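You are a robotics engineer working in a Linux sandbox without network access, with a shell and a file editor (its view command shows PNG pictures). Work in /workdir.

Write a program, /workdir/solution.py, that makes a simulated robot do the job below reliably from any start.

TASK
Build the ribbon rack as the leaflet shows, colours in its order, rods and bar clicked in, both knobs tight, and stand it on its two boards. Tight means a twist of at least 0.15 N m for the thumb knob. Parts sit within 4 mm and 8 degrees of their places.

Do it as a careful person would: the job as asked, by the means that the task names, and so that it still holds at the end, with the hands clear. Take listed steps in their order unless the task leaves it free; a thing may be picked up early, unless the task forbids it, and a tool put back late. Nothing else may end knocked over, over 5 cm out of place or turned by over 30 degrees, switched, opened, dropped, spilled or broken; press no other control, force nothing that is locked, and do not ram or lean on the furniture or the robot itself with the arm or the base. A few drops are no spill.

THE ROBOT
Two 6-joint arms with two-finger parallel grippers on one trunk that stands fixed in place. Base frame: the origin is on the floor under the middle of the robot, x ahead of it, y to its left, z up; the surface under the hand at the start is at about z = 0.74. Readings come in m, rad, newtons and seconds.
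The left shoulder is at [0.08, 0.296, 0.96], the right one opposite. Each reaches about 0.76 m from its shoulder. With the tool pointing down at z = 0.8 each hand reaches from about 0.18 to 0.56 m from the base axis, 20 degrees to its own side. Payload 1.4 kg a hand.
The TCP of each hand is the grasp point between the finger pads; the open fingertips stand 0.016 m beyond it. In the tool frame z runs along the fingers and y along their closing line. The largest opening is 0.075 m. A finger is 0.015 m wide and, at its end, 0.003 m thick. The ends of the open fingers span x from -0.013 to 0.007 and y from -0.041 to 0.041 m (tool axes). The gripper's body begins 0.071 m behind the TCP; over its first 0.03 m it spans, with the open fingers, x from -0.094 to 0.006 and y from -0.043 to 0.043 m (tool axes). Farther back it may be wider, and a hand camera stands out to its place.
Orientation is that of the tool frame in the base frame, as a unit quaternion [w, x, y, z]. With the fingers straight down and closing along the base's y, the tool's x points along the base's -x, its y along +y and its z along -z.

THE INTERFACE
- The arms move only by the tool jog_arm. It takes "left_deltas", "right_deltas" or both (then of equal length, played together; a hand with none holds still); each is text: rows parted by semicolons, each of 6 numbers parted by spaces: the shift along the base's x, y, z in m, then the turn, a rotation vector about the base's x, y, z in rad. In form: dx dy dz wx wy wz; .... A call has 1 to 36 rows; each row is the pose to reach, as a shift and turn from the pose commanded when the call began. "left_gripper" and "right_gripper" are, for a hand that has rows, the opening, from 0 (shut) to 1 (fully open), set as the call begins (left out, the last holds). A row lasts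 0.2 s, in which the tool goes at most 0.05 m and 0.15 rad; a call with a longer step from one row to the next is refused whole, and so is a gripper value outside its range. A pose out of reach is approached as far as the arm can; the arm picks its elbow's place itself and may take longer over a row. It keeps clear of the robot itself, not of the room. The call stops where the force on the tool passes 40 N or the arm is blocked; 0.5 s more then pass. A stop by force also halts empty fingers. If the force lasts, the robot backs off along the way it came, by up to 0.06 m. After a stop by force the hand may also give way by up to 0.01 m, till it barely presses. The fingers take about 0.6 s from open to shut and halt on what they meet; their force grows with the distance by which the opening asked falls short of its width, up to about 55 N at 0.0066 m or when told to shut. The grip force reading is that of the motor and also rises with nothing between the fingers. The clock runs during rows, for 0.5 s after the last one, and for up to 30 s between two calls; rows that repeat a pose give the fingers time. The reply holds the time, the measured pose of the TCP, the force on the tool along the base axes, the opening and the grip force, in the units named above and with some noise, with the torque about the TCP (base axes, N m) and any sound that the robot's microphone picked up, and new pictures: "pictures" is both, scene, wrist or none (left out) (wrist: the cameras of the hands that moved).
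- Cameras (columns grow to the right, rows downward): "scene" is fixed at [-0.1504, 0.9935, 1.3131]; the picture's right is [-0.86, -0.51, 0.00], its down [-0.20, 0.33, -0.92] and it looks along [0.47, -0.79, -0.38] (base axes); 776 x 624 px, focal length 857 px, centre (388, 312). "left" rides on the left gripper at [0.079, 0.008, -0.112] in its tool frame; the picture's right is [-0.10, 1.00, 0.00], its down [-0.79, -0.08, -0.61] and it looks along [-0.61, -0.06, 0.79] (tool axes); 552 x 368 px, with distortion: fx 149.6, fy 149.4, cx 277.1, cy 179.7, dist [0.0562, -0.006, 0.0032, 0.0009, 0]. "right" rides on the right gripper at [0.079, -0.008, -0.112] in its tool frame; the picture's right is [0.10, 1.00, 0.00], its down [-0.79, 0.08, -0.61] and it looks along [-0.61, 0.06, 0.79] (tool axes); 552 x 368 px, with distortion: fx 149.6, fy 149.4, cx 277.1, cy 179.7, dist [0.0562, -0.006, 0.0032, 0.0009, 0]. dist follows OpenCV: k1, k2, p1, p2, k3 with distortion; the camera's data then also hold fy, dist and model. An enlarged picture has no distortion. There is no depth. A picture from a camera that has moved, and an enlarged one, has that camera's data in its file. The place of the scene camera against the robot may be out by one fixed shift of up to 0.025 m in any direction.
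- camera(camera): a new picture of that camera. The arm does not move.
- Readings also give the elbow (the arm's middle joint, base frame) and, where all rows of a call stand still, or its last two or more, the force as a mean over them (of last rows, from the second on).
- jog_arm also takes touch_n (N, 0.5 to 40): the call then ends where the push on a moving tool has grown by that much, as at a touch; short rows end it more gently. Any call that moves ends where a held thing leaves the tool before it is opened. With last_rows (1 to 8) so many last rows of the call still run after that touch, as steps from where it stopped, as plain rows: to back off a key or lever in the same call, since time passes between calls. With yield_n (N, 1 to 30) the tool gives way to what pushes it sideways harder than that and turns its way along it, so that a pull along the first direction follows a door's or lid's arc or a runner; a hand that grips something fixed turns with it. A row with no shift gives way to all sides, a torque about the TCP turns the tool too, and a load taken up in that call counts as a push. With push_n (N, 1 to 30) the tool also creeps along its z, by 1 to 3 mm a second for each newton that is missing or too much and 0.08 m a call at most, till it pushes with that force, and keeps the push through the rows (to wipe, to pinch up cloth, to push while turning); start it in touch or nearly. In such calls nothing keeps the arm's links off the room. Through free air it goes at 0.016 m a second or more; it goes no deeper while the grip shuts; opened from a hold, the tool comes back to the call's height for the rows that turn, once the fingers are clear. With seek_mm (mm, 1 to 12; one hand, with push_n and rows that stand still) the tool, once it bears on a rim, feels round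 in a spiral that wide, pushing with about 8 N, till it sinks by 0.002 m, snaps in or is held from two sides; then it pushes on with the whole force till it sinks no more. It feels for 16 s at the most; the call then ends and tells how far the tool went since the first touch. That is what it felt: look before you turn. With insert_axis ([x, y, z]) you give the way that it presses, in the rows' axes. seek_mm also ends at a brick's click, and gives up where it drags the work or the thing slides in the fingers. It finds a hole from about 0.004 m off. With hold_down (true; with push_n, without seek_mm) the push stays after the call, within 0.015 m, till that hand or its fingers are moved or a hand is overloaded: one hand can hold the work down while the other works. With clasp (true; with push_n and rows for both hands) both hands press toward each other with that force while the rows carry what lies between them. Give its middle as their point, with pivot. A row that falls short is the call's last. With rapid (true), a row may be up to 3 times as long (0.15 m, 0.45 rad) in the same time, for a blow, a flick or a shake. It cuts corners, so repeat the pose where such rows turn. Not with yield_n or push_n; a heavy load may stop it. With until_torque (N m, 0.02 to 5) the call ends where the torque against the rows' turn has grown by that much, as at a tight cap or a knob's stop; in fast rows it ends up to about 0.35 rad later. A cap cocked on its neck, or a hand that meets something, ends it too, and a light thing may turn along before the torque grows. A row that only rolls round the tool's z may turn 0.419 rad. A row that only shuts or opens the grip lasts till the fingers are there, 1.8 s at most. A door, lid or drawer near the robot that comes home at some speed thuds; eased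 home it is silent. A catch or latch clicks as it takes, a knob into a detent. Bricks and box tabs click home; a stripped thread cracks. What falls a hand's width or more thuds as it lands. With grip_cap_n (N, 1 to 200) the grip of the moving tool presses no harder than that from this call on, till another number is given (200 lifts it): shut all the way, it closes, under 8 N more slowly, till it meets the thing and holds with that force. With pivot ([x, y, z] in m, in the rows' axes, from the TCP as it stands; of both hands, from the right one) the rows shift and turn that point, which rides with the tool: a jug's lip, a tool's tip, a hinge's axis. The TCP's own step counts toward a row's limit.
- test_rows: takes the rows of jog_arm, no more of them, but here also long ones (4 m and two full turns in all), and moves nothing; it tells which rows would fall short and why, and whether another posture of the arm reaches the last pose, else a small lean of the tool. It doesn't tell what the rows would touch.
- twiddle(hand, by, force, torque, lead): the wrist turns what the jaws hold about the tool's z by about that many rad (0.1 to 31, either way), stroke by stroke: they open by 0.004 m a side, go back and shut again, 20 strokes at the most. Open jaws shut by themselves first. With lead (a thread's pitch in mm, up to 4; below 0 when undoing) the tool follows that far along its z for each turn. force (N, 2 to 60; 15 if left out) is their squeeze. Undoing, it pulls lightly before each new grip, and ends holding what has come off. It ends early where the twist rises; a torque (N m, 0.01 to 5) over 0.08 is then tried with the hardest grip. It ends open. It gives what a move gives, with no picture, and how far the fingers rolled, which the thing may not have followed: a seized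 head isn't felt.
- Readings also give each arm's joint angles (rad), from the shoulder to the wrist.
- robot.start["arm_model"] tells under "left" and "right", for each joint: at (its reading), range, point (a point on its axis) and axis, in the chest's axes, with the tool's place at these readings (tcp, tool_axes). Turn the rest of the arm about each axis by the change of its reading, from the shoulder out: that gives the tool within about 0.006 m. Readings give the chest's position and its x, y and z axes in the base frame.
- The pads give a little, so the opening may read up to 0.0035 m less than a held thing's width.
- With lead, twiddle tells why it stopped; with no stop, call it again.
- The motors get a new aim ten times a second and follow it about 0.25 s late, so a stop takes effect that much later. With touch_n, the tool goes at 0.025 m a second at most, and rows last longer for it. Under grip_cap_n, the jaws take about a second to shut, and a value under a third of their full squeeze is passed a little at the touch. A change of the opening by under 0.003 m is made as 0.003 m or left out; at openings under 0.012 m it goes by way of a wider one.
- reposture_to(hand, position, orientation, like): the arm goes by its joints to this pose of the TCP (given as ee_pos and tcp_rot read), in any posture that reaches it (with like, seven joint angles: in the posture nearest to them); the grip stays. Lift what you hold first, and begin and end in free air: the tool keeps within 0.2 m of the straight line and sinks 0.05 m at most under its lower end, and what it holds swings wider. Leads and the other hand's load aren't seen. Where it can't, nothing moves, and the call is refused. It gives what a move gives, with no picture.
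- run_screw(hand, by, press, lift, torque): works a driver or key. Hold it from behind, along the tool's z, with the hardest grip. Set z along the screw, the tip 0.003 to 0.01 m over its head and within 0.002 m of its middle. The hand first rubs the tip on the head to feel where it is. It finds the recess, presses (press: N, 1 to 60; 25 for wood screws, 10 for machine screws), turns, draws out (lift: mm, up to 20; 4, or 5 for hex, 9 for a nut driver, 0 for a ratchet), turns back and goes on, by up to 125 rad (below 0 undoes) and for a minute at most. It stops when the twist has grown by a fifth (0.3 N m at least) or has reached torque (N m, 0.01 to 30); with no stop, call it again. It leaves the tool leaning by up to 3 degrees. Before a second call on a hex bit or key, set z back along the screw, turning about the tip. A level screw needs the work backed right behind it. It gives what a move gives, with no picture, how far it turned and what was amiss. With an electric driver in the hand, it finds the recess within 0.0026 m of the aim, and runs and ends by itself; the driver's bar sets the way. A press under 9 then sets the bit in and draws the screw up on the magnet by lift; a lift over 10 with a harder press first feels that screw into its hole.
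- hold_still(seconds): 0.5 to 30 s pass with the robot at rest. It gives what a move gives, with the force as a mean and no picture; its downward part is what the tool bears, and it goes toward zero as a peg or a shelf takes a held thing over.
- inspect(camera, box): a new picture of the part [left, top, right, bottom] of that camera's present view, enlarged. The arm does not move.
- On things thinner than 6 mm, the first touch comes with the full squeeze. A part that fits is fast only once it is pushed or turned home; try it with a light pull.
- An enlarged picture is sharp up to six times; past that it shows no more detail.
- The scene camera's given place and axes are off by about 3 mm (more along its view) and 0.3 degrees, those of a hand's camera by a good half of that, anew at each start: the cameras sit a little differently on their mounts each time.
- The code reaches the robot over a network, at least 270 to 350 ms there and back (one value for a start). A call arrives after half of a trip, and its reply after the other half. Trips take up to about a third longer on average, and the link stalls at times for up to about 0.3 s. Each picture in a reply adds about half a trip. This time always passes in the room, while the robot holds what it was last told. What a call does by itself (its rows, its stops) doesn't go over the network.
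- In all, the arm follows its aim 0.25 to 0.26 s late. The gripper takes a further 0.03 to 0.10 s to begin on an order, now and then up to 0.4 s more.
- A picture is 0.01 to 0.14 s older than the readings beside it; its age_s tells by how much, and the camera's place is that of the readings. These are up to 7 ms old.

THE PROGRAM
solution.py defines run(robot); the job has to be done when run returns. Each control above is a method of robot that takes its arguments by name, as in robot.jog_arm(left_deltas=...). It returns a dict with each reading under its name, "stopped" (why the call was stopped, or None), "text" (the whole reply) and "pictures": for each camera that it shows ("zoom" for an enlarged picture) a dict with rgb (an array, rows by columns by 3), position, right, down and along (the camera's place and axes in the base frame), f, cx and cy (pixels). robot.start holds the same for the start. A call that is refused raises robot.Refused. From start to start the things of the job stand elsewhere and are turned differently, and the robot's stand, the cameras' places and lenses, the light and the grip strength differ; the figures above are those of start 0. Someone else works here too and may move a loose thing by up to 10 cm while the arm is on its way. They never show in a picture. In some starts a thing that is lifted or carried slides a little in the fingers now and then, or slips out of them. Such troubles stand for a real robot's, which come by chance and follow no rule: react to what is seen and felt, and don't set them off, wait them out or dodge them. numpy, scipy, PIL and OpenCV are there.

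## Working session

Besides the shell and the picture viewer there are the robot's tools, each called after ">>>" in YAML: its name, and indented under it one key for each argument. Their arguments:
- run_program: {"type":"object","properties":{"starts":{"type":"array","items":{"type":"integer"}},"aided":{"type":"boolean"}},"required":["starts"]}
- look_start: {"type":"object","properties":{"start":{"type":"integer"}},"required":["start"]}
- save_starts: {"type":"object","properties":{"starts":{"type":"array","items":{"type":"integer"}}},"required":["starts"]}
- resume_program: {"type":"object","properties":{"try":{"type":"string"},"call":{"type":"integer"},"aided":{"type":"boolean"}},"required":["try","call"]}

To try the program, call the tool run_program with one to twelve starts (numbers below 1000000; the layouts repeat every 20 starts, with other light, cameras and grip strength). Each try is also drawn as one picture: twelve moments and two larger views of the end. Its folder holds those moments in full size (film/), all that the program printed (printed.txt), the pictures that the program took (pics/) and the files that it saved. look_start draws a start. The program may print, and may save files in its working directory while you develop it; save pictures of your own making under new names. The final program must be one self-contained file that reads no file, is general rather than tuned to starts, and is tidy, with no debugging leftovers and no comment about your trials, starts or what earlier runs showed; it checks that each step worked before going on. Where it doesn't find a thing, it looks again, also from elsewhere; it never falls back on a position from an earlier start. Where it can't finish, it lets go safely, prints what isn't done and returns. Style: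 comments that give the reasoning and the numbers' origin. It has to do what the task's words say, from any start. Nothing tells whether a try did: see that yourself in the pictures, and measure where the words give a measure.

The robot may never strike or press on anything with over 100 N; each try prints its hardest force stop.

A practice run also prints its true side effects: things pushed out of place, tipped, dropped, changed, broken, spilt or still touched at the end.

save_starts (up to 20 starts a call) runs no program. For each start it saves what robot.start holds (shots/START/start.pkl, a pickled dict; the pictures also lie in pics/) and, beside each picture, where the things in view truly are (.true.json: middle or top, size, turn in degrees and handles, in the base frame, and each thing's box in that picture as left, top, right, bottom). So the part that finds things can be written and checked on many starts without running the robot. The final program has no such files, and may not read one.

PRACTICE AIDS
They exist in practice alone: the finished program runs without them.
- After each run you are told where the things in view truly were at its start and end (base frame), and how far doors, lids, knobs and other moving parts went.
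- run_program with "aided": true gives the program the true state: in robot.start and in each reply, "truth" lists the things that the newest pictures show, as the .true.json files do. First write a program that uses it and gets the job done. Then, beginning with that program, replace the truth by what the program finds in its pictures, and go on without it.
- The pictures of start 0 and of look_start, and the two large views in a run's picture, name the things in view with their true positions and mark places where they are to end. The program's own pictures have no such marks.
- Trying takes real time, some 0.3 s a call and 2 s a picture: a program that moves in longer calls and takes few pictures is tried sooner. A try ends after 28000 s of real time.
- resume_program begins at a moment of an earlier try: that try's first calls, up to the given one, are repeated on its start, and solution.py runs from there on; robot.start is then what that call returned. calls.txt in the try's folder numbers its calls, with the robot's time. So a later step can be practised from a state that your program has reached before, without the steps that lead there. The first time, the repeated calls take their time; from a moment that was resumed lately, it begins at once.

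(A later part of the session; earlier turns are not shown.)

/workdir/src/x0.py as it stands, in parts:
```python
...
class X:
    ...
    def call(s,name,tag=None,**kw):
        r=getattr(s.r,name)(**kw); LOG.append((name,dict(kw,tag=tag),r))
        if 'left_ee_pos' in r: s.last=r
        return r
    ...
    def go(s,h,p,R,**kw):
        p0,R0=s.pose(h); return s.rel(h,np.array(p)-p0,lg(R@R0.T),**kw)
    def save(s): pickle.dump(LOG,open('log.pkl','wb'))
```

>>> run_program:
  starts: [4]
  aided: true

```text
start 4: the program ran to its end; ended at 106 s after 94 calls; force stops 0; side effects: none; picture: runs/004_start4/film.png
truly, at the start (base frame, m): rack end board middle [0.466, 0.024, 0.747], turned -104.0 degrees; closing board middle [0.364, -0.123, 0.751], turned -96.0 degrees; ribbon roll middle [0.346, 0.18, 0.753], turned -87.0 degrees; ribbon roll middle [0.505, 0.273, 0.755], turned -87.0 degrees; ribbon roll middle [0.26, 0.259, 0.756], turned -87.0 degrees; ribbon roll middle [0.428, 0.184, 0.757], turned -87.0 degrees; ribbon roll middle [0.342, 0.264, 0.757], turned -87.0 degrees; ribbon roll middle [0.264, 0.175, 0.756], turned -87.0 degrees; ribbon roll middle [0.423, 0.268, 0.755], turned -87.0 degrees; ribbon roll middle [0.51, 0.189, 0.753], turned -87.0 degrees; reel rod middle [0.506, -0.175, 0.81], turned -96.0 degrees; thumb knob middle [0.358, -0.264, 0.747], turned 175.0 degrees; reel rod middle [0.5, -0.229, 0.81], turned -96.0 degrees; thumb knob middle [0.551, -0.317, 0.747], turned -179.0 degrees; guide bar middle [0.511, -0.12, 0.804], turned -96.0 degrees; reel tray middle [0.385, 0.224, 0.745], turned -87.0 degrees
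truly, at the end (base frame, m): rack end board middle [0.466, 0.024, 0.747], turned -104.0 degrees; closing board middle [0.364, -0.123, 0.751], turned -96.0 degrees; ribbon roll middle [0.346, 0.18, 0.753], turned -87.0 degrees; ribbon roll middle [0.505, 0.273, 0.755], turned -87.0 degrees; ribbon roll middle [0.26, 0.259, 0.756], turned -87.0 degrees; ribbon roll middle [0.428, 0.184, 0.757], turned -87.0 degrees; ribbon roll middle [0.342, 0.264, 0.757], turned -87.0 degrees; ribbon roll middle [0.264, 0.175, 0.756], turned -87.0 degrees; ribbon roll middle [0.423, 0.268, 0.755], turned -87.0 degrees; ribbon roll middle [0.51, 0.189, 0.753], turned -87.0 degrees; reel rod middle [0.506, -0.175, 0.81], turned -96.0 degrees; thumb knob middle [0.358, -0.264, 0.747], turned 175.0 degrees; reel rod middle [0.5, -0.229, 0.81], turned -96.0 degrees; thumb knob middle [0.551, -0.317, 0.747], turned -179.0 degrees; guide bar middle [0.511, -0.12, 0.804], turned -96.0 degrees; reel tray middle [0.385, 0.224, 0.745], turned -87.0 degrees
8, 1.058, 1.573, 0.239] None
s2 -1 88.6 [-0.5 -0.6 -1.2] [ 0.11  0.11 -0.11] [0.6, -0.5, 0.0] [0.241, 0.283, 0.0, 1.808, 1.056, 1.573, 0.239] None
s2 -1 89.6 [-0.1 -0.7 -0.3] [ 0.11  0.11 -0.11] [0.6, 0.2, 0.2] [0.241, 0.283, 0.0, 1.808, 1.054, 1.573, 0.239] None
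s2 -1 90.6 [-0.1 -0.7  0.8] [ 0.11  0.11 -0.11] [0.9, -0.8, 0.6] [0.241, 0.283, 0.0, 1.808, 1.056, 1.573, 0.239] None
s2 -1 91.7 [-0.3 -0.7  0.6] [-0.    0.11 -0.11] [-0.7, -0.1, -0.3] [0.243, 0.283, 0.0, 1.812, 1.049, 1.573, 0.239] None
s2 -1 92.7 [-0.1 -0.1  0.7] [0. 0. 0.] [1.3, -0.6, 0.4] [0.241, 0.283, 0.0, 1.815, 1.045, 1.573, 0.239] None
s2 -1 93.7 [-0.2 -1.3  0.8] [-0.   -0.11 -0.23] [0.0, 0.2, 0.8] [0.243, 0.284, 0.0, 1.819, 1.04, 1.573, 0.239] None
s2 -1 94.7 [-0.5 -0.6  1. ] [-0.    0.   -0.11] [0.0, 0.1, -0.2] [0.241, 0.283, 0.0, 1.824, 1.037, 1.573, 0.239] None
s2 -1 95.7 [-0.9 -0.5  0.7] [-0.    0.   -0.11] [-0.5, 0.6, 0.3] [0.241, 0.283, 0.0, 1.827, 1.031, 1.573, 0.239] None
s2 -1 96.8 [-0.3 -0.8  0.9] [-0.   -0.11 -0.11] [0.9, 0.6, 0.4] [0.243, 0.284, 0.0, 1.827, 1.028, 1.573, 0.239] None
s2 -1 97.8 [-0.3 -0.6  1.3] [-0.   -0.11 -0.11] [1.5, 0.2, 0.3] [0.241, 0.284, 0.0, 1.831, 1.025, 1.573, 0.239] None
s2 1 98.8 [-0.4 -0.6  0.3] [-0.    0.   -0.11] [-0.5, -0.7, 0.0] [0.241, 0.286, 0.0, 1.829, 1.028, 1.573, 0.239] None
s2 1 99.8 [-0.5 -0.7 -0.1] [-0.    0.   -0.11] [0.1, -0.8, -1.1] [0.243, 0.286, 0.0, 1.827, 1.03, 1.573, 0.239] None
s2 1 100.8 [-0.5 -0.2 -0.7] [ 0.11  0.11 -0.11] [-0.8, 1.3, -0.3] [0.241, 0.286, 0.0, 1.826, 1.033, 1.573, 0.239] None
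s2 1 101.8 [ 0.  -0.7 -0.4] [-0.    0.   -0.11] [1.9, -0.5, -0.1] [0.243, 0.286, 0.0, 1.82, 1.037, 1.573, 0.239] None
3.06 times; it has an f, cx and cy of its own {'position': array([0.263 , 0.2276, 1.0116]), 'right': array([0.0988, 0.9951, 0.003 ]), 'down': array([ 0.788 , -0.0801,  0.6104]), 'along': array([ 0.6077, -0.0579, -0.7922]), 'f': 457.6, 'cx': 279.5, 'cy': 359.9, 'age_s': 0.035}
1.08 times; it has an f, cx and cy of its own {'position': array([0.263 , 0.2276, 1.0116]), 'right': array([0.0988, 0.9951, 0.0031]), 'down': array([ 0.7881, -0.0801,  0.6103]), 'along': array([ 0.6076, -0.0579, -0.7922]), 'f': 160.9, 'cx': 277.8, 'cy': 183.9, 'age_s': 0.015}
4.04 times; it has an f, cx and cy of its own {'position': array([0.263 , 0.2278, 1.0116]), 'right': array([0.0983, 0.9951, 0.0044]), 'down': array([ 0.7864, -0.0804,  0.6125]), 'along': array([ 0.6098, -0.0567, -0.7905]), 'f': 604.9, 'cx': 276.7, 'cy': 201.2, 'age_s': 0.017}
```

```bash
cd /workdir; d=$(ls -d runs/* | tail -1); echo $d; cut -c1-260 $d/printed.txt; ls $d $d/pics
```

```text
runs/004_start4
[{'name': 'rack end board', 'centre': [0.466, 0.024, 0.747], 'size': [0.058, 0.172, 0.014], 'yaw': -104.0, 'tilt': 0, 'foot_top_z': [0.74, 0.754]}, {'name': 'closing board', 'centre': [0.364, -0.123, 0.751], 'size': [0.058, 0.172, 0.014], 'yaw': -96.0, 'tilt':
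a 1.3 [0.9 0.8 1.4] [ 0.11 -0.23 -0.34] [-0.1, -0.9, 0.7] [0.241, 0.276, 0.0, 1.824, 1.038, 1.574, 0.236] None
b 2.3 [0.3 0.  0.3] [0.   0.   0.11] [-0.5, -0.2, 0.5] [0.241, 0.278, 0.0, 1.827, 1.037, 1.571, 0.243] None
c 3.3 [ 0.1 -0.2  0. ] [0.   0.11 0.11] [-0.4, 0.8, 0.6] [0.243, 0.279, 0.0, 1.827, 1.037, 1.571, 0.244] None
a 4.9 [-1.7 -0.1 -0.3] [0.   0.11 0.23] [0.5, -0.2, 0.3] [0.243, 0.365, 0.0, 1.972, 0.806, 1.571, 0.246] None
b 5.9 [-1.2  0.5 -1.4] [ 0.11  0.11 -0.11] [0.1, 0.0, 0.6] [0.243, 0.37, 0.0, 1.97, 0.805, 1.571, 0.241] None
c 7.0 [ 0.2 -0.3 -0.4] [-0.23  0.    0.  ] [-1.0, -0.1, 0.9] [0.241, 0.37, 0.0, 1.965, 0.805, 1.567, 0.241] None
a 8.5 [ 0.2 -2.6 -2.2] [-0.43  0.19 -0.19] [-0.8, -0.3, 0.4] [0.232, 0.325, 0.0, 1.943, 0.538, 1.642, 0.218] None
b 9.6 [ 0.1  0.9 -0.8] [ 0.25  0.42 -0.07] [0.2, 0.0, -1.3] [0.227, 0.323, 0.0, 1.939, 0.548, 1.648, 0.213] None
c 10.6 [2.3 0.  2.1] [ 0.13 -0.51 -0.09] [1.6, -0.4, -0.9] [0.229, 0.314, 0.0, 1.941, 0.538, 1.651, 0.213] None
a 12.2 [-1.7 -0.6  4.4] [-0.03 -0.17  0.11] [-1.5, 0.3, 0.0] [0.22, 0.328, 0.0, 1.993, 0.216, 1.696, 0.185] None
b 13.2 [ 0.4  0.3 -0.3] [-0.21 -0.38  0.29] [0.3, -0.3, -0.6] [0.218, 0.342, 0.0, 1.997, 0.197, 1.696, 0.183] None
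c 14.2 [-0.7  1.6 -1.2] [ 0.07  0.09 -0.22] [-0.6, 0.5, 0.2] [0.215, 0.344, 0.0, 1.995, 0.206, 1.693, 0.175] None
a 16.8 [-0.4  1.1 -1.2] [ 0.22 -0.08  0.12] [-1.3, 1.3, 0.4] [0.586, 0.456, 0.0, 1.669, 1.018, 1.574, -0.11] None
b 17.8 [ 1.2 -0.5  0. ] [ 0.18 -0.19  0.01] [0.6, 0.4, -0.7] [0.586, 0.461, 0.0, 1.66, 1.021, 1.574, -0.112] None
c 18.8 [ 1.1 -0.7 -0.1] [-0.15 -0.07  0.12] [-0.3, 0.6, -0.3] [0.585, 0.461, 0.0, 1.66, 1.021, 1.569, -0.112] None
a 22.2 [-1.8 -0.3 -1.2] [-0.3   0.5  -0.38] [-0.1, 0.4, -0.8] [0.449, 0.358, 0.0, 1.812, 0.977, 1.562, 1.141] None
b 23.2 [-0.5  0.4 -0.9] [ 0.15 -0.07 -0.23] [-0.5, -0.4, 0.6] [0.452, 0.356, 0.0, 1.812, 0.976, 1.573, 1.147] None
c 24.3 [ 0.3  0.2 -0.1] [-0.19  0.18  0.13] [0.3, 0.1, -0.5] [0.449, 0.356, 0.0, 1.808, 0.979, 1.569, 1.148] None
a 26.6 [ 1.1 -0.1  1.5] [-0.15 -0.28  0.4 ] [-0.8, 0.5, -0.7] [-0.164, 0.38, 0.0, 1.808, 1.004, 1.225, -0.169] None
b 27.7 [ 0.5 -0.2  1. ] [-0.04  0.    0.  ] [-0.5, 0.2, -0.1] [-0.164, 0.386, 0.0, 1.806, 1.009, 1.225, -0.175] None
c 28.7 [ 0.5 -0.2  0.3] [-0.04  0.    0.  ] [-0.5, -0.5, -0.2] [-0.164, 0.387, 0.0, 1.806, 1.007, 1.225, -0.175] None
a 30.9 [-2.4  1.5  0.6] [-0.3   0.21  0.15] [-1.2, 1.3, -0.2] [0.56, 0.623, 0.0, 1.447, 1.262, 1.857, 0.588] None
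b 31.9 [ 0.9 -0.9 -0.8] [ 0.04 -0.11 -0.02] [-0.8, -0.1, -0.9] [0.564, 0.639, 0.0, 1.428, 1.265, 1.864, 0.592] None
c 32.9 [ 0.9 -0.9 -0.8] [ 0.04 -0.11 -0.02] [0.1, -0.3, 0.1] [0.564, 0.639, 0.0, 1.428, 1.265, 1.864, 0.592] None
a 34.7 [-1.1  0.   0.2] [ 0.43  0.21 -0.38] [-1.2, 0.9, -1.3] [0.272, 0.257, 0.0, 1.991, 1.068, 1.531, 0.264] None
b 35.7 [ 0.1  0.1 -0.6] [-0.33  0.1   0.14] [0.8, -0.9, -0.5] [0.264, 0.255, 0.0, 1.993, 1.061, 1.52, 0.262] None
c 36.7 [ 0.3 -0.6  0.3] [-0.12 -0.24 -0.1 ] [-1.2, 0.6, -0.5] [0.269, 0.251, 0.0, 1.993, 1.059, 1.524, 0.264] None
a 38.3 [-1.6 -0.1  0. ] [-0.11  0.11  0.11] [-0.1, 0.8, -0.3] [0.243, 0.274, 0.0, 1.836, 1.033, 1.569, 0.244] None
b 39.3 [ 0.3 -0.3  0.2] [-0.23  0.    0.11] [-1.6, -0.1, 0.4] [0.241, 0.278, 0.0, 1.827, 1.035, 1.569, 0.243] None
c 40.4 [ 0.3 -0.3  0.2] [-0.23  0.    0.11] [-0.2, 0.7, -0.8] [0.241, 0.278, 0.0, 1.827, 1.035, 1.569, 0.243] None
time: 40.4
left_ee_pos: [0.3403, 0.2197, 0.9002]
left_tcp_rot: [0.0, -0.001, 1.0, -0.002]
left_wrist_force: [-0.2, 0.7, -0.8]
left_torque: [-0.03, 0.05, -0.01]
left_gripper_width: 0.075
left_gripper_force: 0.1
left_joint angles: [0.241, 0.278, 0.0, 1.827, 1.035, 1.569, 0.243]
left_elbow: [0.1498, 0.2779, 1.2139]
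right_ee_pos: [0.2895, -0.4223, 0.9811]
right_tcp_rot: [0.002, 0.002, 1.0, -0.008]
right_wrist_force: [-0.5, 0.0, -0.8]
right_torque: [0.0, 0.01, -0.01]
right_gripper_width: 0.075
right_gripper_force: 0.0
right_joint angles: [-0.414, 0.096, 0.0, 1.719, 1.318, 1.583, -0.408]
right_elbow: [0.1019, -0.318, 1.2229]
left joints allow a turn about the tool's z of: [2.443, -1.92]
chest position: [0.0001, -0.0, 0.9599]
chest axes: [[1.0, 0.0, 0.0], [0.0, 1.0, 0.0], [0.0, 0.0, 1.0]]
s0 1 41.5 [-0.9  0.6 -0.3] [ 0.11  0.11 -0.  ] [-0.8, 0.0, -0.2] [0.239, 0.281, 0.0, 1.826, 1.035, 1.569, 0.241] None
s0 1 42.5 [ 0.1  0.  -0.1] [0.11 0.   0.  ] [-0.2, -0.3, -0.2] [0.239, 0.286, 0.0, 1.817, 1.037, 1.569, 0.241] None
s0 1 43.6 [-0.3  0.2  0.3] [0.11 0.   0.  ] [-0.5, -1.0, -0.5] [0.239, 0.288, 0.0, 1.815, 1.038, 1.569, 0.241] None
s0 1 44.6 [0.8 0.  0.5] [0.11 0.   0.  ] [-0.5, -0.5, -0.3] [0.237, 0.295, 0.0, 1.805, 1.042, 1.569, 0.239] None
s0 1 45.6 [0.6 0.2 0.7] [ 0.   -0.11  0.  ] [0.3, 0.8, -1.3] [0.237, 0.297, 0.0, 1.801, 1.042, 1.569, 0.239] None
s0 1 46.6 [0.8 0.4 1. ] [ 0.   -0.11  0.  ] [-0.7, 0.0, 0.8] [0.236, 0.298, 0.0, 1.796, 1.044, 1.569, 0.237] None
s0 -1 47.6 [ 1.5 -0.1  0.8] [ 0.34 -0.11 -0.34] [-1.4, 0.2, 0.4] [0.239, 0.3, 0.0, 1.796, 1.045, 1.573, 0.237] None
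s0 -1 48.7 [1.5 1.  0.2] [ 0.34  0.11 -0.  ] [-0.2, -0.5, -0.1] [0.236, 0.298, 0.0, 1.801, 1.044, 1.573, 0.237] None
s0 -1 49.7 [ 1.3  0.8 -0.5] [ 0.34  0.23 -0.12] [1.3, -0.3, -0.4] [0.237, 0.298, 0.0, 1.805, 1.044, 1.573, 0.237] None
s0 -1 50.7 [ 0.7  0.9 -1.3] [ 0.46  0.23 -0.23] [0.1, -0.8, 0.3] [0.239, 0.295, 0.0, 1.812, 1.04, 1.573, 0.237] None
s0 -1 51.7 [ 1.7  0.9 -1.3] [ 0.46  0.34 -0.23] [0.9, 0.2, 0.0] [0.239, 0.295, 0.0, 1.812, 1.04, 1.573, 0.237] None
s0 -1 52.8 [ 1.8  1.  -0.9] [ 0.46  0.23 -0.23] [-0.5, 0.1, 0.0] [0.239, 0.291, 0.0, 1.815, 1.04, 1.573, 0.237] None
s0 -1 53.8 [ 1.2  1.  -0.9] [ 0.46  0.23 -0.23] [1.0, 1.0, -0.9] [0.241, 0.286, 0.0, 1.822, 1.04, 1.573, 0.239] None
s0 -1 54.8 [ 1.1  1.6 -0.7] [ 0.46  0.23 -0.23] [0.2, 0.4, 1.5] [0.239, 0.281, 0.0, 1.829, 1.038, 1.573, 0.237] None
s0 -1 55.8 [ 1.2  1.1 -0.5] [ 0.46  0.23 -0.23] [0.9, 0.3, 0.2] [0.241, 0.278, 0.0, 1.831, 1.038, 1.573, 0.239] None
s0 -1 56.8 [ 0.6  1.2 -0.4] [ 0.34  0.23 -0.23] [0.4, 0.7, 1.1] [0.243, 0.272, 0.0, 1.84, 1.035, 1.573, 0.241] None
s0 1 57.9 [ 0.2  1.9 -0.5] [ 0.46  0.23 -0.12] [0.2, 0.6, 0.7] [0.241, 0.272, 0.0, 1.838, 1.037, 1.573, 0.239] None
s0 1 58.9 [-0.2  1.5 -0.2] [ 0.34  0.23 -0.12] [-0.1, -0.7, 0.0] [0.241, 0.274, 0.0, 1.836, 1.037, 1.573, 0.239] None
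s0 1 59.9 [0.2 1.4 0.3] [ 0.34  0.   -0.11] [0.2, 1.6, 0.1] [0.241, 0.276, 0.0, 1.831, 1.037, 1.573, 0.239] None
s0 1 60.9 [0.5 1.  0.8] [ 0.34  0.   -0.11] [-1.2, 0.3, 0.4] [0.239, 0.279, 0.0, 1.824, 1.038, 1.573, 0.239] None
s1 1 62.0 [ 0.2 -0.5  0. ] [ 0.   -0.11 -0.  ] [-0.1, 0.0, 0.3] [0.239, 0.278, 0.0, 1.824, 1.038, 1.573, 0.239] None
s1 1 63.0 [ 0.6 -1.  -0.4] [0. 0. 0.] [0.1, -0.1, 0.3] [0.237, 0.281, 0.0, 1.822, 1.038, 1.573, 0.236] None
s1 1 64.0 [ 1.1 -0.4 -0.5] [0. 0. 0.] [-1.1, -0.2, -0.6] [0.232, 0.281, 0.0, 1.822, 1.038, 1.573, 0.232] None
s1 1 65.0 [ 1.2  0.1 -0.4] [0. 0. 0.] [-0.2, -0.2, 0.1] [0.229, 0.283, 0.0, 1.822, 1.038, 1.573, 0.227] None
s1 1 66.0 [ 1.5  0.  -0.6] [0. 0. 0.] [1.0, -0.1, -0.5] [0.225, 0.281, 0.0, 1.822, 1.038, 1.573, 0.225] None
s1 1 67.0 [ 1.6 -0.2 -0.7] [0. 0. 0.] [0.6, 0.6, 0.6] [0.222, 0.281, 0.0, 1.822, 1.038, 1.573, 0.222] None
s1 -1 68.1 [ 2.   0.3 -0.6] [-0.    0.   -0.11] [0.5, 0.0, 0.1] [0.223, 0.281, 0.0, 1.822, 1.037, 1.573, 0.222] None
s1 -1 69.1 [ 1.5  0.8 -0.6] [-0.    0.   -0.11] [0.0, -0.9, 0.4] [0.225, 0.281, 0.0, 1.822, 1.038, 1.573, 0.223] None
s1 -1 70.1 [ 1.4  1.  -0.6] [-0.    0.   -0.11] [0.3, 0.7, 0.4] [0.229, 0.281, 0.0, 1.822, 1.038, 1.573, 0.227] None
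s1 -1 71.1 [ 1.1  0.9 -0.8] [-0.    0.   -0.11] [-0.9, 0.8, -0.3] [0.23, 0.281, 0.0, 1.822, 1.038, 1.573, 0.229] None
s1 -1 72.2 [ 0.9  0.8 -0.6] [-0.    0.   -0.11] [0.6, 0.1, -0.1] [0.234, 0.281, 0.0, 1.822, 1.037, 1.573, 0.232] None
s1 -1 73.2 [ 0.9  1.8 -0.6] [-0.    0.   -0.11] [0.3, 0.1, 0.5] [0.234, 0.281, 0.0, 1.822, 1.037, 1.573, 0.232] None
s1 -1 74.2 [ 0.6  1.  -0.6] [-0.    0.11 -0.11] [-0.9, -0.1, 0.4] [0.241, 0.283, 0.0, 1.82, 1.038, 1.573, 0.237] None
s1 -1 75.2 [ 0.5  0.8 -1.1] [-0.    0.   -0.11] [-0.7, 0.9, -0.1] [0.243, 0.284, 0.0, 1.82, 1.038, 1.573, 0.241] None
s1 -1 76.3 [ 0.5 -0.1 -0.3] [-0.    0.   -0.11] [-1.0, 0.2, 0.1] [0.25, 0.284, 0.0, 1.817, 1.04, 1.573, 0.246] None
s1 -1 77.3 [ 0.5  0.3 -0.6] [-0.    0.   -0.11] [-1.3, -0.1, -0.9] [0.251, 0.286, 0.0, 1.817, 1.04, 1.573, 0.25] None
s1 1 78.4 [ 0.7  0.3 -0.5] [0. 0. 0.] [0.3, 0.3, -1.0] [0.248, 0.286, 0.0, 1.817, 1.04, 1.573, 0.248] None
s1 1 79.4 [ 0.6  0.3 -0.7] [0.   0.11 0.  ] [-0.1, -0.1, 0.3] [0.244, 0.286, 0.0, 1.819, 1.04, 1.573, 0.244] None
s1 1 80.4 [ 0.9  0.3 -1. ] [0.   0.11 0.  ] [0.9, -0.3, -0.7] [0.241, 0.284, 0.0, 1.82, 1.038, 1.573, 0.241] None
s1 1 81.4 [ 0.8  0.2 -1.1] [0.   0.11 0.  ] [0.2, 0.3, -1.1] [0.239, 0.284, 0.0, 1.819, 1.04, 1.573, 0.239] None
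s2 1 82.5 [ 0.  -0.1 -1.1] [0. 0. 0.] [0.5, 0.7, -0.4] [0.239, 0.286, 0.0, 1.819, 1.038, 1.573, 0.239] None
s2 1 83.5 [-0.3  0.  -1.9] [0.11 0.11 0.  ] [-0.2, 0.6, 0.2] [0.239, 0.286, 0.0, 1.819, 1.04, 1.573, 0.239] None
s2 1 84.5 [-0.4 -0.5 -1.7] [ 0.11  0.11 -0.11] [1.1, -0.4, -0.5] [0.241, 0.284, 0.0, 1.815, 1.045, 1.573, 0.239] None
s2 1 85.5 [-0.4 -0.3 -1.7] [ 0.11  0.11 -0.11] [-0.3, 0.1, 0.3] [0.241, 0.284, 0.0, 1.812, 1.052, 1.573, 0.239] None
s2 1 86.5 [-0.3 -0.3 -2.7] [ 0.11  0.11 -0.11] [0.7, -0.2, 0.0] [0.241, 0.284, 0.0, 1.812, 1.052, 1.573, 0.239] None
s2 1 87.6 [-0.6 -0.5 -2. ] [ 0.11  0.11 -0.11] [0.4, 1.1, -0.3] [0.241, 0.283, 0.0, 1.808, 1.058, 1.573, 0.239] None
s2 -1 88.6 [-0.5 -0.6 -1.2] [ 0.11  0.11 -0.11] [0.6, -0.5, 0.0] [0.241, 0.283, 0.0, 1.808, 1.056, 1.573, 0.239] None
s2 -1 89.6 [-0.1 -0.7 -0.3] [ 0.11  0.11 -0.11] [0.6, 0.2, 0.2] [0.241, 0.283, 0.0, 1.808, 1.054, 1.573, 0.239] None
s2 -1 90.6 [-0.1 -0.7  0.8] [ 0.11  0.11 -0.11] [0.9, -0.8, 0.6] [0.241, 0.283, 0.0, 1.808, 1.056, 1.573, 0.239] None
s2 -1 91.7 [-0.3 -0.7  0.6] [-0.    0.11 -0.11] [-0.7, -0.1, -0.3] [0.243, 0.283, 0.0, 1.812, 1.049, 1.573, 0.239] None
s2 -1 92.7 [-0.1 -0.1  0.7] [0. 0. 0.] [1.3, -0.6, 0.4] [0.241, 0.283, 0.0, 1.815, 1.045, 1.573, 0.239] None
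s2 -1 93.7 [-0.2 -1.3  0.8] [-0.   -0.11 -0.23] [0.0, 0.2, 0.8] [0.243, 0.284, 0.0, 1.819, 1.04, 1.573, 0.239] None
s2 -1 94.7 [-0.5 -0.6  1. ] [-0.    0.   -0.11] [0.0, 0.1, -0.2] [0.241, 0.283, 0.0, 1.824, 1.037, 1.573, 0.239] None
s2 -1 95.7 [-0.9 -0.5  0.7] [-0.    0.   -0.11] [-0.5, 0.6, 0.3] [0.241, 0.283, 0.0, 1.827, 1.031, 1.573, 0.239] None
s2 -1 96.8 [-0.3 -0.8  0.9] [-0.   -0.11 -0.11] [0.9, 0.6, 0.4] [0.243, 0.284, 0.0, 1.827, 1.028, 1.573, 0.239] None
s2 -1 97.8 [-0.3 -0.6  1.3] [-0.   -0.11 -0.11] [1.5, 0.2, 0.3] [0.241, 0.284, 0.0, 1.831, 1.025, 1.573, 0.239] None
s2 1 98.8 [-0.4 -0.6  0.3] [-0.    0.   -0.11] [-0.5, -0.7, 0.0] [0.241, 0.286, 0.0, 1.829, 1.028, 1.573, 0.239] None
s2 1 99.8 [-0.5 -0.7 -0.1] [-0.    0.   -0.11] [0.1, -0.8, -1.1] [0.243, 0.286, 0.0, 1.827, 1.03, 1.573, 0.239] None
s2 1 100.8 [-0.5 -0.2 -0.7] [ 0.11  0.11 -0.11] [-0.8, 1.3, -0.3] [0.241, 0.286, 0.0, 1.826, 1.033, 1.573, 0.239] None
s2 1 101.8 [ 0.  -0.7 -0.4] [-0.    0.   -0.11] [1.9, -0.5, -0.1] [0.243, 0.286, 0.0, 1.82, 1.037, 1.573, 0.239] None
3.06 times; it has an f, cx and cy of its own {'position': array([0.263 , 0.2276, 1.0116]), 'right': array([0.0988, 0.9951, 0.003 ]), 'down': array([ 0.788 , -0.0801,  0.6104]), 'along': array([ 0.6077, -0.0579, -0.7922]), 'f': 457.6, 'cx': 279.5, 'cy': 359.9,
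1.08 times; it has an f, cx and cy of its own {'position': array([0.263 , 0.2276, 1.0116]), 'right': array([0.0988, 0.9951, 0.0031]), 'down': array([ 0.7881, -0.0801,  0.6103]), 'along': array([ 0.6076, -0.0579, -0.7922]), 'f': 160.9, 'cx': 277.8, 'cy': 183.9,
4.04 times; it has an f, cx and cy of its own {'position': array([0.263 , 0.2278, 1.0116]), 'right': array([0.0983, 0.9951, 0.0044]), 'down': array([ 0.7864, -0.0804,  0.6125]), 'along': array([ 0.6098, -0.0567, -0.7905]), 'f': 604.9, 'cx': 276.7, 'cy': 201.2,
runs/004_start4:
calls.txt
film
film.png
log.pkl
pics
printed.txt
solution.py

runs/004_start4/pics:
000_left.json
000_left.png
000_right.json
000_right.png
000_scene.json
000_scene.png
003_left.json
003_left.png
007_left.json
007_left.png
010_left.json
010_left.png
014_left.json
014_left.png
018_left.json
018_left.png
022_left.json
022_left.png
025_left.json
025_left.png
029_left.json
029_left.png
033_left.json
033_left.png
036_left.json
036_left.png
110_zoom.json
110_zoom.png
111_zoom.json
111_zoom.png
113_zoom.json
113_zoom.png
```

```bash
cd /workdir; cat > mont.py <<'E'
import sys
from PIL import Image, ImageDraw
out=sys.argv[1]; cols=int(sys.argv[2]); fs=sys.argv[3:]
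ims=[Image.open(f).convert('RGB') for f in fs]
w=min(i.width for i in ims); 
ims=[i.resize((w,int(i.height*w/i.width))) if i.width!=w else i for i in ims]
h=max(i.height for i in ims)
W=Image.new('RGB',(w*cols,h*((len(ims)+cols-1)//cols)))
for j,i in enumerate(ims):
    W.paste(i,((j%cols)*w,(j//cols)*h)); ImageDraw.Draw(W).text(((j%cols)*w+3,(j//cols)*h+3),fs[j].split('/')[-1],fill=(255,255,0))
if W.width>1700: W=W.resize((1700,int(W.height*1700/W.width)),Image.LANCZOS)
W.save(out)
E
cd runs/004_start4/pics; python3 /workdir/mont.py /workdir/w/m.png 3 003_left.png 007_left.png 010_left.png 014_left.png 018_left.png 025_left.png 110_zoom.png 111_zoom.png 113_zoom.png; python3 -c "
from PIL import Image; print(Image.open('110_zoom.png').size)"
```

```text
(552, 372)
```

View /workdir/w/m.png

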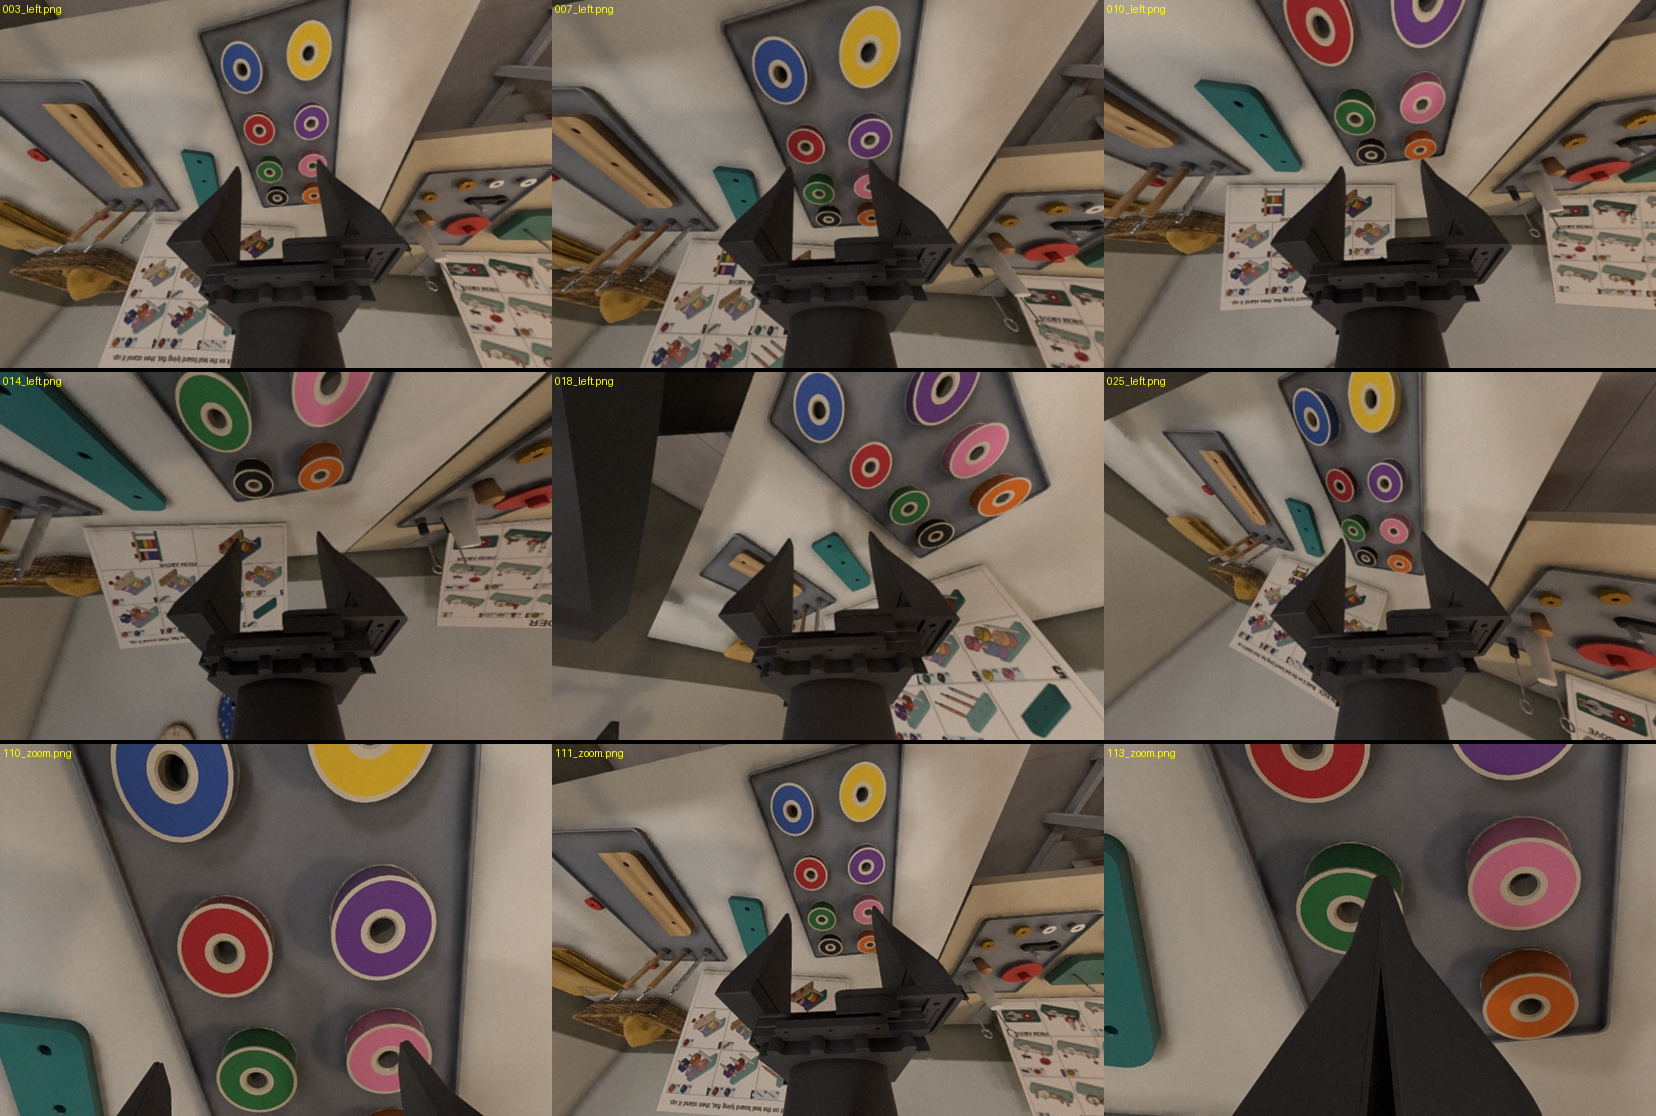

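```bash
cd /workdir; cat > dv.py <<'E'
import numpy as np, pickle, cv2, json
from scipy.spatial.transform import Rotation as Rot
from scipy.optimize import least_squares
from scipy.ndimage import map_coordinates, gaussian_filter1d
np.set_printoptions(precision=2,suppress=True,linewidth=200)
def rv(v): return Rot.from_rotvec(v).as_matrix()
def lg(R): return Rot.from_matrix(R).as_rotvec()
def qR(q): return Rot.from_quat([q[1],q[2],q[3],q[0]]).as_matrix()
def camR(p):
    U,_,V=np.linalg.svd(np.c_[p['right'],p['down'],p['along']]); return U@V
def proj(p,Pc):
    x=Pc[...,0]/Pc[...,2]; y=Pc[...,1]/Pc[...,2]
    if 'dist' in p:
        k1,k2,p1,p2,k3=p['dist']; r=x*x+y*y; g=1+r*(k1+r*(k2+r*k3))
        x,y=x*g+2*p1*x*y+p2*(r+2*x*x), y*g+p1*(r+2*y*y)+2*p2*x*y
    return np.stack([p['f']*x+p['cx'],p.get('fy',p['f'])*y+p['cy']],-1)
NAMES='red orange yellow green purple blue pink black'.split()
def roll_blobs(p):
    # cream hubs surrounded by a colour
    rgb=p['rgb'].astype(np.float32); hsv=cv2.cvtColor(rgb/255,cv2.COLOR_RGB2HSV); return hsv
def edges(p,uv,n,w,sign):
    g=p.setdefault('_g',p['rgb'].astype(np.float32).min(2))
    s=np.arange(-w,w+.01,.5); Q=uv[:,None]+s[None,:,None]*n[:,None]
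    v=map_coordinates(g,[Q[...,1]-.5,Q[...,0]-.5],order=1,mode='nearest')
    d=gaussian_filter1d(v,1.2,axis=1,order=1)*sign[:,None]
    i=np.clip(d.argmax(1),1,len(s)-2); k=np.arange(len(i))
    a,b,c=d[k,i-1],d[k,i],d[k,i+1]
    off=s[i]+.5*np.clip(.5*(a-c)/np.minimum(a-2*b+c,-1e-6),-1,1)
    H,W=g.shape
    ok=(b>3)&(uv[:,0]>w)&(uv[:,0]<W-w)&(uv[:,1]>w)&(uv[:,1]<H-w)
    return uv+off[:,None]*n,ok
def fit_rolls(p,rolls,R,t,radii=(.0108,.024),ws=(3,2,1.5,1.5)):
    a=np.linspace(0,2*np.pi,48,endpoint=False); c=np.c_[np.cos(a),np.sin(a),0*a]; tg=np.c_[-np.sin(a),np.cos(a),0*a]
    C=np.repeat(np.array(rolls),96,0); D=np.tile(c,(2*len(rolls),1)); T=np.tile(tg,(2*len(rolls),1)); ring=np.tile(np.repeat([0,1],48),len(rolls))
    x=np.r_[np.zeros(6),radii]
    def pts(x,e=0): return proj(p,(C+D*x[6:][ring][:,None]+e-t-x[3:6])@(rv(x[:3])@R))
    for w in ws:
        uv=pts(x); tt=pts(x,T*1e-4)-uv; n=np.c_[tt[:,1],-tt[:,0]]; n/=np.linalg.norm(n,axis=1)[:,None]
        n*=np.sign(((pts(x,D*1e-4)-uv)*n).sum(1))[:,None]
        q,ok=edges(p,uv,n,w*max(1,p['f']/300),np.where(ring,1,-1))
        s=least_squares(lambda x:((pts(x)-q)*n).sum(1)[ok],x,loss='cauchy',f_scale=.3,x_scale=[.01]*3+[.001]*5); x=s.x
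    return rv(x[:3])@R,t+x[3:6],x[6:],np.median(abs(s.fun)),ok.sum()
def init_rolls(p,rolls,R,t):
    # coarse search over the camera's turn: colourfulness on the rings
    rgb=p['rgb'].astype(np.float32); g=cv2.GaussianBlur(rgb.min(2),(0,0),1.0)
    a=np.linspace(0,2*np.pi,16,endpoint=False); c=np.c_[np.cos(a),np.sin(a),0*a]
    P=np.concatenate([np.array(rolls)[:,None]+c*r for r in (.009,.0175,.025)],1)
    def sc(x):
        uv=proj(p,(P-t-x[3:])@(rv(x[:3])@R)); v=map_coordinates(g,[uv[...,1],uv[...,0]],order=1,cval=0)
        return -(.5*v[:,:16]-v[:,16:32]+.5*v[:,32:]).sum()
    rng=np.random.default_rng(0); X=rng.normal(size=(3000,6))*np.r_[[.04]*3,[.006]*3]
    from scipy.optimize import minimize
    S=np.array([sc(x) for x in X]); sca=np.r_[[.04]*3,[.006]*3]
    b=min((minimize(lambda y:sc(y*sca),X[i]/sca,method='Nelder-Mead',options=dict(initial_simplex=X[i]/sca+np.r_[np.zeros((1,6)),np.eye(6)*.3])) for i in np.argsort(S)[:5]),key=lambda r:r.fun).x*sca
    return rv(b[:3])@R,t+b[3:]
E
cat > a1.py <<'E'
from dv import *
L=pickle.load(open('runs/004_start4/log.pkl','rb'))
rolls=[t['centre'][:2]+[t['foot_top_z'][1]] for t in L[0][2]['truth'] if t['name']=='ribbon roll']
for name,kw,r in L:
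    if 'left_ee_pos' in r: last=r
    for k,p in r.get('pictures',{}).items():
        if k in('left','zoom'):
            R,t=camR(p),p['position']
            R1,t1=init_rolls(p,rolls,R,t); R1,t1,rad,res,n=fit_rolls(p,rolls,R1,t1)
            e=np.array(last['left_ee_pos']); e1=t1+R1@R.T@(e-t)
            print(k,np.array(last['left_joint angles']),'rot',np.degrees(lg(R1@R.T)),'cam',(t1-t)*1e3,'tcp',(e1-e)*1e3,rad*1e3,'%.2f'%res,n)
E
python3 a1.py
```

```text
left [0.1  0.19 0.   1.7  1.26 1.57 0.1 ] rot [-2.4  -1.65 -2.14] cam [-4.66  3.47 -5.33] tcp [-1.88 -4.16 -2.57] [11.55 22.83] 0.17 767
left [0.24 0.28 0.   1.83 1.04 1.57 0.24] rot [-2.79 -1.1  -1.99] cam [-4.26  5.7  -4.88] tcp [-2.51 -2.47 -2.8 ] [11.39 23.27] 0.19 738
left [0.24 0.37 0.   1.97 0.81 1.57 0.24] rot [-2.81 -1.21 -2.12] cam [-4.66  5.62 -5.07] tcp [-2.77 -2.76 -2.79] [11.33 23.52] 0.23 688
left [0.23 0.31 0.   1.94 0.54 1.65 0.21] rot [-2.01 -1.19 -3.07] cam [-3.42  7.4  -4.38] tcp [-2.49 -1.34 -1.61] [11.14 23.37] 0.23 511
left [0.21 0.34 0.   2.   0.21 1.69 0.17] rot [-0.84 -1.24 -3.  ] cam [-2.85  6.29 -3.06] tcp [-2.46 -1.15 -0.11] [11.17 23.73] 0.13 352
left [ 0.58  0.46  0.    1.66  1.02  1.57 -0.11] rot [-3.13 -0.18 -1.93] cam [-2.4   5.27 -7.98] tcp [-4.1  -2.57 -4.5 ] [11.27 23.51] 0.16 641
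left [0.45 0.36 0.   1.81 0.98 1.57 1.15] rot [-2.65 -0.78 -2.28] cam [-8.72  2.13 -1.85] tcp [-5.55 -5.75 -2.85] [11.46 23.02] 0.20 701
left [-0.16  0.39  0.    1.81  1.01  1.23 -0.17] rot [-2.27 -3.32 -1.82] cam [-3.82  6.62 -7.93] tcp [ 0.36  0.12 -1.29] [11.42 23.18] 0.22 754
left [0.56 0.64 0.   1.43 1.26 1.86 0.59] rot [-2.73  0.09 -1.35] cam [-6.7   3.15 -6.91] tcp [-6.22 -3.89 -8.36] [11.3  23.34] 0.16 664
left [0.27 0.25 0.   1.99 1.06 1.52 0.26] rot [-3.08 -1.51 -1.38] cam [-5.52  4.03 -5.67] tcp [-2.58 -4.01 -3.46] [11.47 23.03] 0.15 636
left [0.24 0.28 0.   1.83 1.03 1.57 0.24] rot [-2.77 -1.17 -2.17] cam [-4.86  4.22 -5.06] tcp [-3.04 -4.17 -2.87] [11.41 23.27] 0.20 729
zoom [0.24 0.29 0.   1.82 1.04 1.57 0.24] rot [-3.1  -0.66 -2.26] cam [-2.73  6.58 -3.36] tcp [-1.91 -2.56 -1.8 ] [11.15 23.86] 0.24 466
zoom [0.24 0.29 0.   1.82 1.04 1.57 0.24] rot [-2.92 -1.33 -2.11] cam [-5.32  5.32 -5.21] tcp [-3.18 -3.26 -2.77] [11.31 23.34] 0.20 735
zoom [0.24 0.28 0.   1.82 1.03 1.57 0.24] rot [-3.02 -1.44 -1.84] cam [-6.17  4.99 -5.56] tcp [-3.75 -3.41 -2.93] [11.11 23.82] 0.13 319
```

```bash
cd /workdir; cat >> dv.py <<'E'
class FK:
    def __init__(s,start,h):
        m=start['arm_model'][h]; k=[0,1,3,4,5,6]; s.k=k
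        s.at=np.array(m['at'])[k]; s.pt=np.array(m['point'])[k]+[0,0,.96]; s.ax=np.array(m['axis'])[k]; s.ax/=np.linalg.norm(s.ax,axis=1)[:,None]
        s.rng=np.array(m['range'])[k]; s.tcp=np.array(m['tcp'])+[0,0,.96]; U,_,V=np.linalg.svd(np.array(m['tool_axes']).T); s.R=U@V
    def fk(s,q):
        R=np.eye(3); t=np.zeros(3); A=[];P=[]
        for i in range(6):
            A.append(R@s.ax[i]); P.append(R@s.pt[i]+t)
            Q=rv(s.ax[i]*(q[i]-s.at[i])); t=R@(s.pt[i]-Q@s.pt[i])+t; R=R@Q
        p=R@s.tcp+t; A=np.array(A); P=np.array(P)
        return p,R@s.R,np.r_[np.cross(A,p-P).T,A.T],P
    def ik(s,p,R,q=None):
        q=np.array(s.at if q is None else q,float)
        for i in range(60):
            a,B,J,_=s.fk(q); e=np.r_[p-a,.3*lg(R@B.T)]; J=J*np.r_[1,1,1,.3,.3,.3][:,None]
            if np.linalg.norm(e)<1e-5: break
            q=np.clip(q+np.clip(np.linalg.solve(J.T@J+1e-5*np.eye(6),J.T@e),-.3,.3),s.rng[:,0],s.rng[:,1])
        return q,np.linalg.norm(e)
DOWN=np.diag([-1.,1,-1])
def toolR(yaw,pitch=0,roll=0): return rv([0,0,np.radians(yaw)])@rv([0,-np.radians(pitch),0])@rv([np.radians(roll),0,0])@DOWN
E
cat > src/e2.py <<'E'
def run(robot):
    x=X(robot); h='left'
    rolls=np.array([t['centre'] for t in robot.start['truth'] if t['name']=='ribbon roll']); c=rolls.mean(0)
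    x.go('right',[.2,-.45,.96],toolR(0))
    rng=np.random.default_rng(1)
    for i in range(22):
        yaw=rng.uniform(-70,70); pit=rng.uniform(-5,35); rol=rng.uniform(-20,20)
        R=toolR(yaw,pit,rol)
        p=np.r_[c[:2]+rng.uniform(-.06,.06,2)+.04*np.array([np.cos(np.radians(yaw)),np.sin(np.radians(yaw))])*pit/20,rng.uniform(.86,.95)]
        x.go(h,p,R,hold=1)
        x.call('camera',camera='left')
        if i%4==0:
            x.call('inspect',camera='left',box=[138,0,414,184])
    x.save()
E
cat src/x0.py src/e2.py > solution.py
```

```text
(no output)
```

>>> run_program:
  starts: [6,14,16]
  aided: true

```text
start 6: the program ran to its end; ended at 79 s after 51 calls; force stops 0; side effects: none; picture: runs/005_start6/film.png
truly, at the start (base frame, m): rack end board middle [0.327, -0.006, 0.747], turned -139.0 degrees; closing board middle [0.288, -0.175, 0.751], turned -90.0 degrees; ribbon roll middle [0.303, 0.181, 0.753], turned -85.0 degrees; ribbon roll middle [0.458, 0.28, 0.755], turned -85.0 degrees; ribbon roll middle [0.213, 0.257, 0.756], turned -85.0 degrees; ribbon roll middle [0.384, 0.189, 0.757], turned -85.0 degrees; ribbon roll middle [0.295, 0.265, 0.757], turned -85.0 degrees; ribbon roll middle [0.221, 0.173, 0.756], turned -85.0 degrees; ribbon roll middle [0.376, 0.272, 0.755], turned -85.0 degrees; ribbon roll middle [0.466, 0.196, 0.753], turned -85.0 degrees; reel rod middle [0.434, -0.212, 0.81], turned -90.0 degrees; thumb knob middle [0.361, -0.25, 0.751], turned 59.0 degrees; reel rod middle [0.434, -0.267, 0.81], turned -90.0 degrees; thumb knob middle [0.256, -0.36, 0.747], turned -178.0 degrees; guide bar middle [0.434, -0.157, 0.804], turned -90.0 degrees; reel tray middle [0.34, 0.227,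 0.745], turned -85.0 degrees
truly, at the end (base frame, m): rack end board middle [0.327, -0.006, 0.747], turned -139.0 degrees; closing board middle [0.288, -0.175, 0.751], turned -90.0 degrees; ribbon roll middle [0.303, 0.181, 0.753], turned -85.0 degrees; ribbon roll middle [0.458, 0.28, 0.755], turned -85.0 degrees; ribbon roll middle [0.213, 0.257, 0.756], turned -85.0 degrees; ribbon roll middle [0.384, 0.189, 0.757], turned -85.0 degrees; ribbon roll middle [0.295, 0.265, 0.757], turned -85.0 degrees; ribbon roll middle [0.221, 0.173, 0.756], turned -85.0 degrees; ribbon roll middle [0.376, 0.272, 0.755], turned -85.0 degrees; ribbon roll middle [0.466, 0.196, 0.753], turned -85.0 degrees; reel rod middle [0.434, -0.212, 0.81], turned -90.0 degrees; thumb knob middle [0.361, -0.25, 0.751], turned 59.0 degrees; reel rod middle [0.434, -0.267, 0.81], turned -90.0 degrees; thumb knob middle [0.256, -0.36, 0.747], turned -178.0 degrees; guide bar middle [0.434, -0.157, 0.804], turned -90.0 degrees; reel tray middle [0.34, 0.227, 0.745], turned -85.0 degrees

start 14: the program ran to its end; ended at 77 s after 51 calls; force stops 0; side effects: none; picture: runs/005_start14/film.png
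truly, at the start (base frame, m): rack end board middle [0.343, 0.007, 0.747], turned -67.0 degrees; closing board middle [0.307, -0.209, 0.751], turned -88.0 degrees; ribbon roll middle [0.311, 0.169, 0.753], turned -90.0 degrees; ribbon roll middle [0.475, 0.252, 0.755], turned -90.0 degrees; ribbon roll middle [0.229, 0.253, 0.756], turned -90.0 degrees; ribbon roll middle [0.393, 0.168, 0.757], turned -90.0 degrees; ribbon roll middle [0.311, 0.253, 0.757], turned -90.0 degrees; ribbon roll middle [0.229, 0.169, 0.756], turned -90.0 degrees; ribbon roll middle [0.393, 0.252, 0.755], turned -90.0 degrees; ribbon roll middle [0.475, 0.168, 0.753], turned -90.0 degrees; reel rod middle [0.454, -0.242, 0.81], turned -88.0 degrees; thumb knob middle [0.289, -0.419, 0.747], turned -146.0 degrees; reel rod middle [0.455, -0.297, 0.81], turned -88.0 degrees; thumb knob middle [0.514, -0.342, 0.747], turned -72.0 degrees; guide bar middle [0.452, -0.187, 0.804], turned -88.0 degrees; reel tray middle [0.352, 0.211, 0.745], turned -90.0 degrees
truly, at the end (base frame, m): rack end board middle [0.343, 0.007, 0.747], turned -67.0 degrees; closing board middle [0.307, -0.209, 0.751], turned -88.0 degrees; ribbon roll middle [0.311, 0.169, 0.753], turned -90.0 degrees; ribbon roll middle [0.475, 0.252, 0.755], turned -90.0 degrees; ribbon roll middle [0.229, 0.253, 0.756], turned -90.0 degrees; ribbon roll middle [0.393, 0.168, 0.757], turned -90.0 degrees; ribbon roll middle [0.311, 0.253, 0.757], turned -90.0 degrees; ribbon roll middle [0.229, 0.169, 0.756], turned -90.0 degrees; ribbon roll middle [0.393, 0.252, 0.755], turned -90.0 degrees; ribbon roll middle [0.475, 0.168, 0.753], turned -90.0 degrees; reel rod middle [0.454, -0.242, 0.81], turned -88.0 degrees; thumb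 knob middle [0.289, -0.419, 0.747], turned -146.0 degrees; reel rod middle [0.455, -0.297, 0.81], turned -88.0 degrees; thumb knob middle [0.514, -0.342, 0.747], turned -72.0 degrees; guide bar middle [0.452, -0.187, 0.804], turned -88.0 degrees; reel tray middle [0.352, 0.211, 0.745], turned -90.0 degrees

start 16: the program ran to its end; ended at 77 s after 51 calls; force stops 0; side effects: none; picture: runs/005_start16/film.png
truly, at the start (base frame, m): rack end board middle [0.356, 0.019, 0.747], turned 142.0 degrees; closing board middle [0.316, -0.154, 0.751], turned -92.0 degrees; ribbon roll middle [0.309, 0.216, 0.753], turned -89.0 degrees; ribbon roll middle [0.471, 0.303, 0.755], turned -89.0 degrees; ribbon roll middle [0.225, 0.298, 0.756], turned -89.0 degrees; ribbon roll middle [0.391, 0.217, 0.757], turned -89.0 degrees; ribbon roll middle [0.307, 0.3, 0.757], turned -89.0 degrees; ribbon roll middle [0.227, 0.214, 0.756], turned -89.0 degrees; ribbon roll middle [0.389, 0.301, 0.755], turned -89.0 degrees; ribbon roll middle [0.473, 0.219, 0.753], turned -89.0 degrees; reel rod middle [0.461, -0.196, 0.81], turned -92.0 degrees; thumb knob middle [0.235, -0.332, 0.747], turned -113.0 degrees; reel rod middle [0.459, -0.251, 0.81], turned -92.0 degrees; thumb knob middle [0.25, -0.247, 0.751], turned -73.0 degrees; guide bar middle [0.463, -0.141, 0.804], turned -92.0 degrees; reel tray middle [0.349, 0.259, 0.745], turned -89.0 degrees
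truly, at the end (base frame, m): rack end board middle [0.356, 0.019, 0.747], turned 142.0 degrees; closing board middle [0.316, -0.154, 0.751], turned -92.0 degrees; ribbon roll middle [0.309, 0.216, 0.753], turned -89.0 degrees; ribbon roll middle [0.471, 0.303, 0.755], turned -89.0 degrees; ribbon roll middle [0.225, 0.298, 0.756], turned -89.0 degrees; ribbon roll middle [0.391, 0.217, 0.757], turned -89.0 degrees; ribbon roll middle [0.307, 0.3, 0.757], turned -89.0 degrees; ribbon roll middle [0.227, 0.214, 0.756], turned -89.0 degrees; ribbon roll middle [0.389, 0.301, 0.755], turned -89.0 degrees; ribbon roll middle [0.473, 0.219, 0.753], turned -89.0 degrees; reel rod middle [0.461, -0.196, 0.81], turned -92.0 degrees; thumb knob middle [0.235, -0.332, 0.747], turned -113.0 degrees; reel rod middle [0.459, -0.251, 0.81], turned -92.0 degrees; thumb knob middle [0.25, -0.247, 0.751], turned -73.0 degrees; guide bar middle [0.463, -0.141, 0.804], turned -92.0 degrees; reel tray middle [0.349, 0.259, 0.745], turned -89.0 degrees
```

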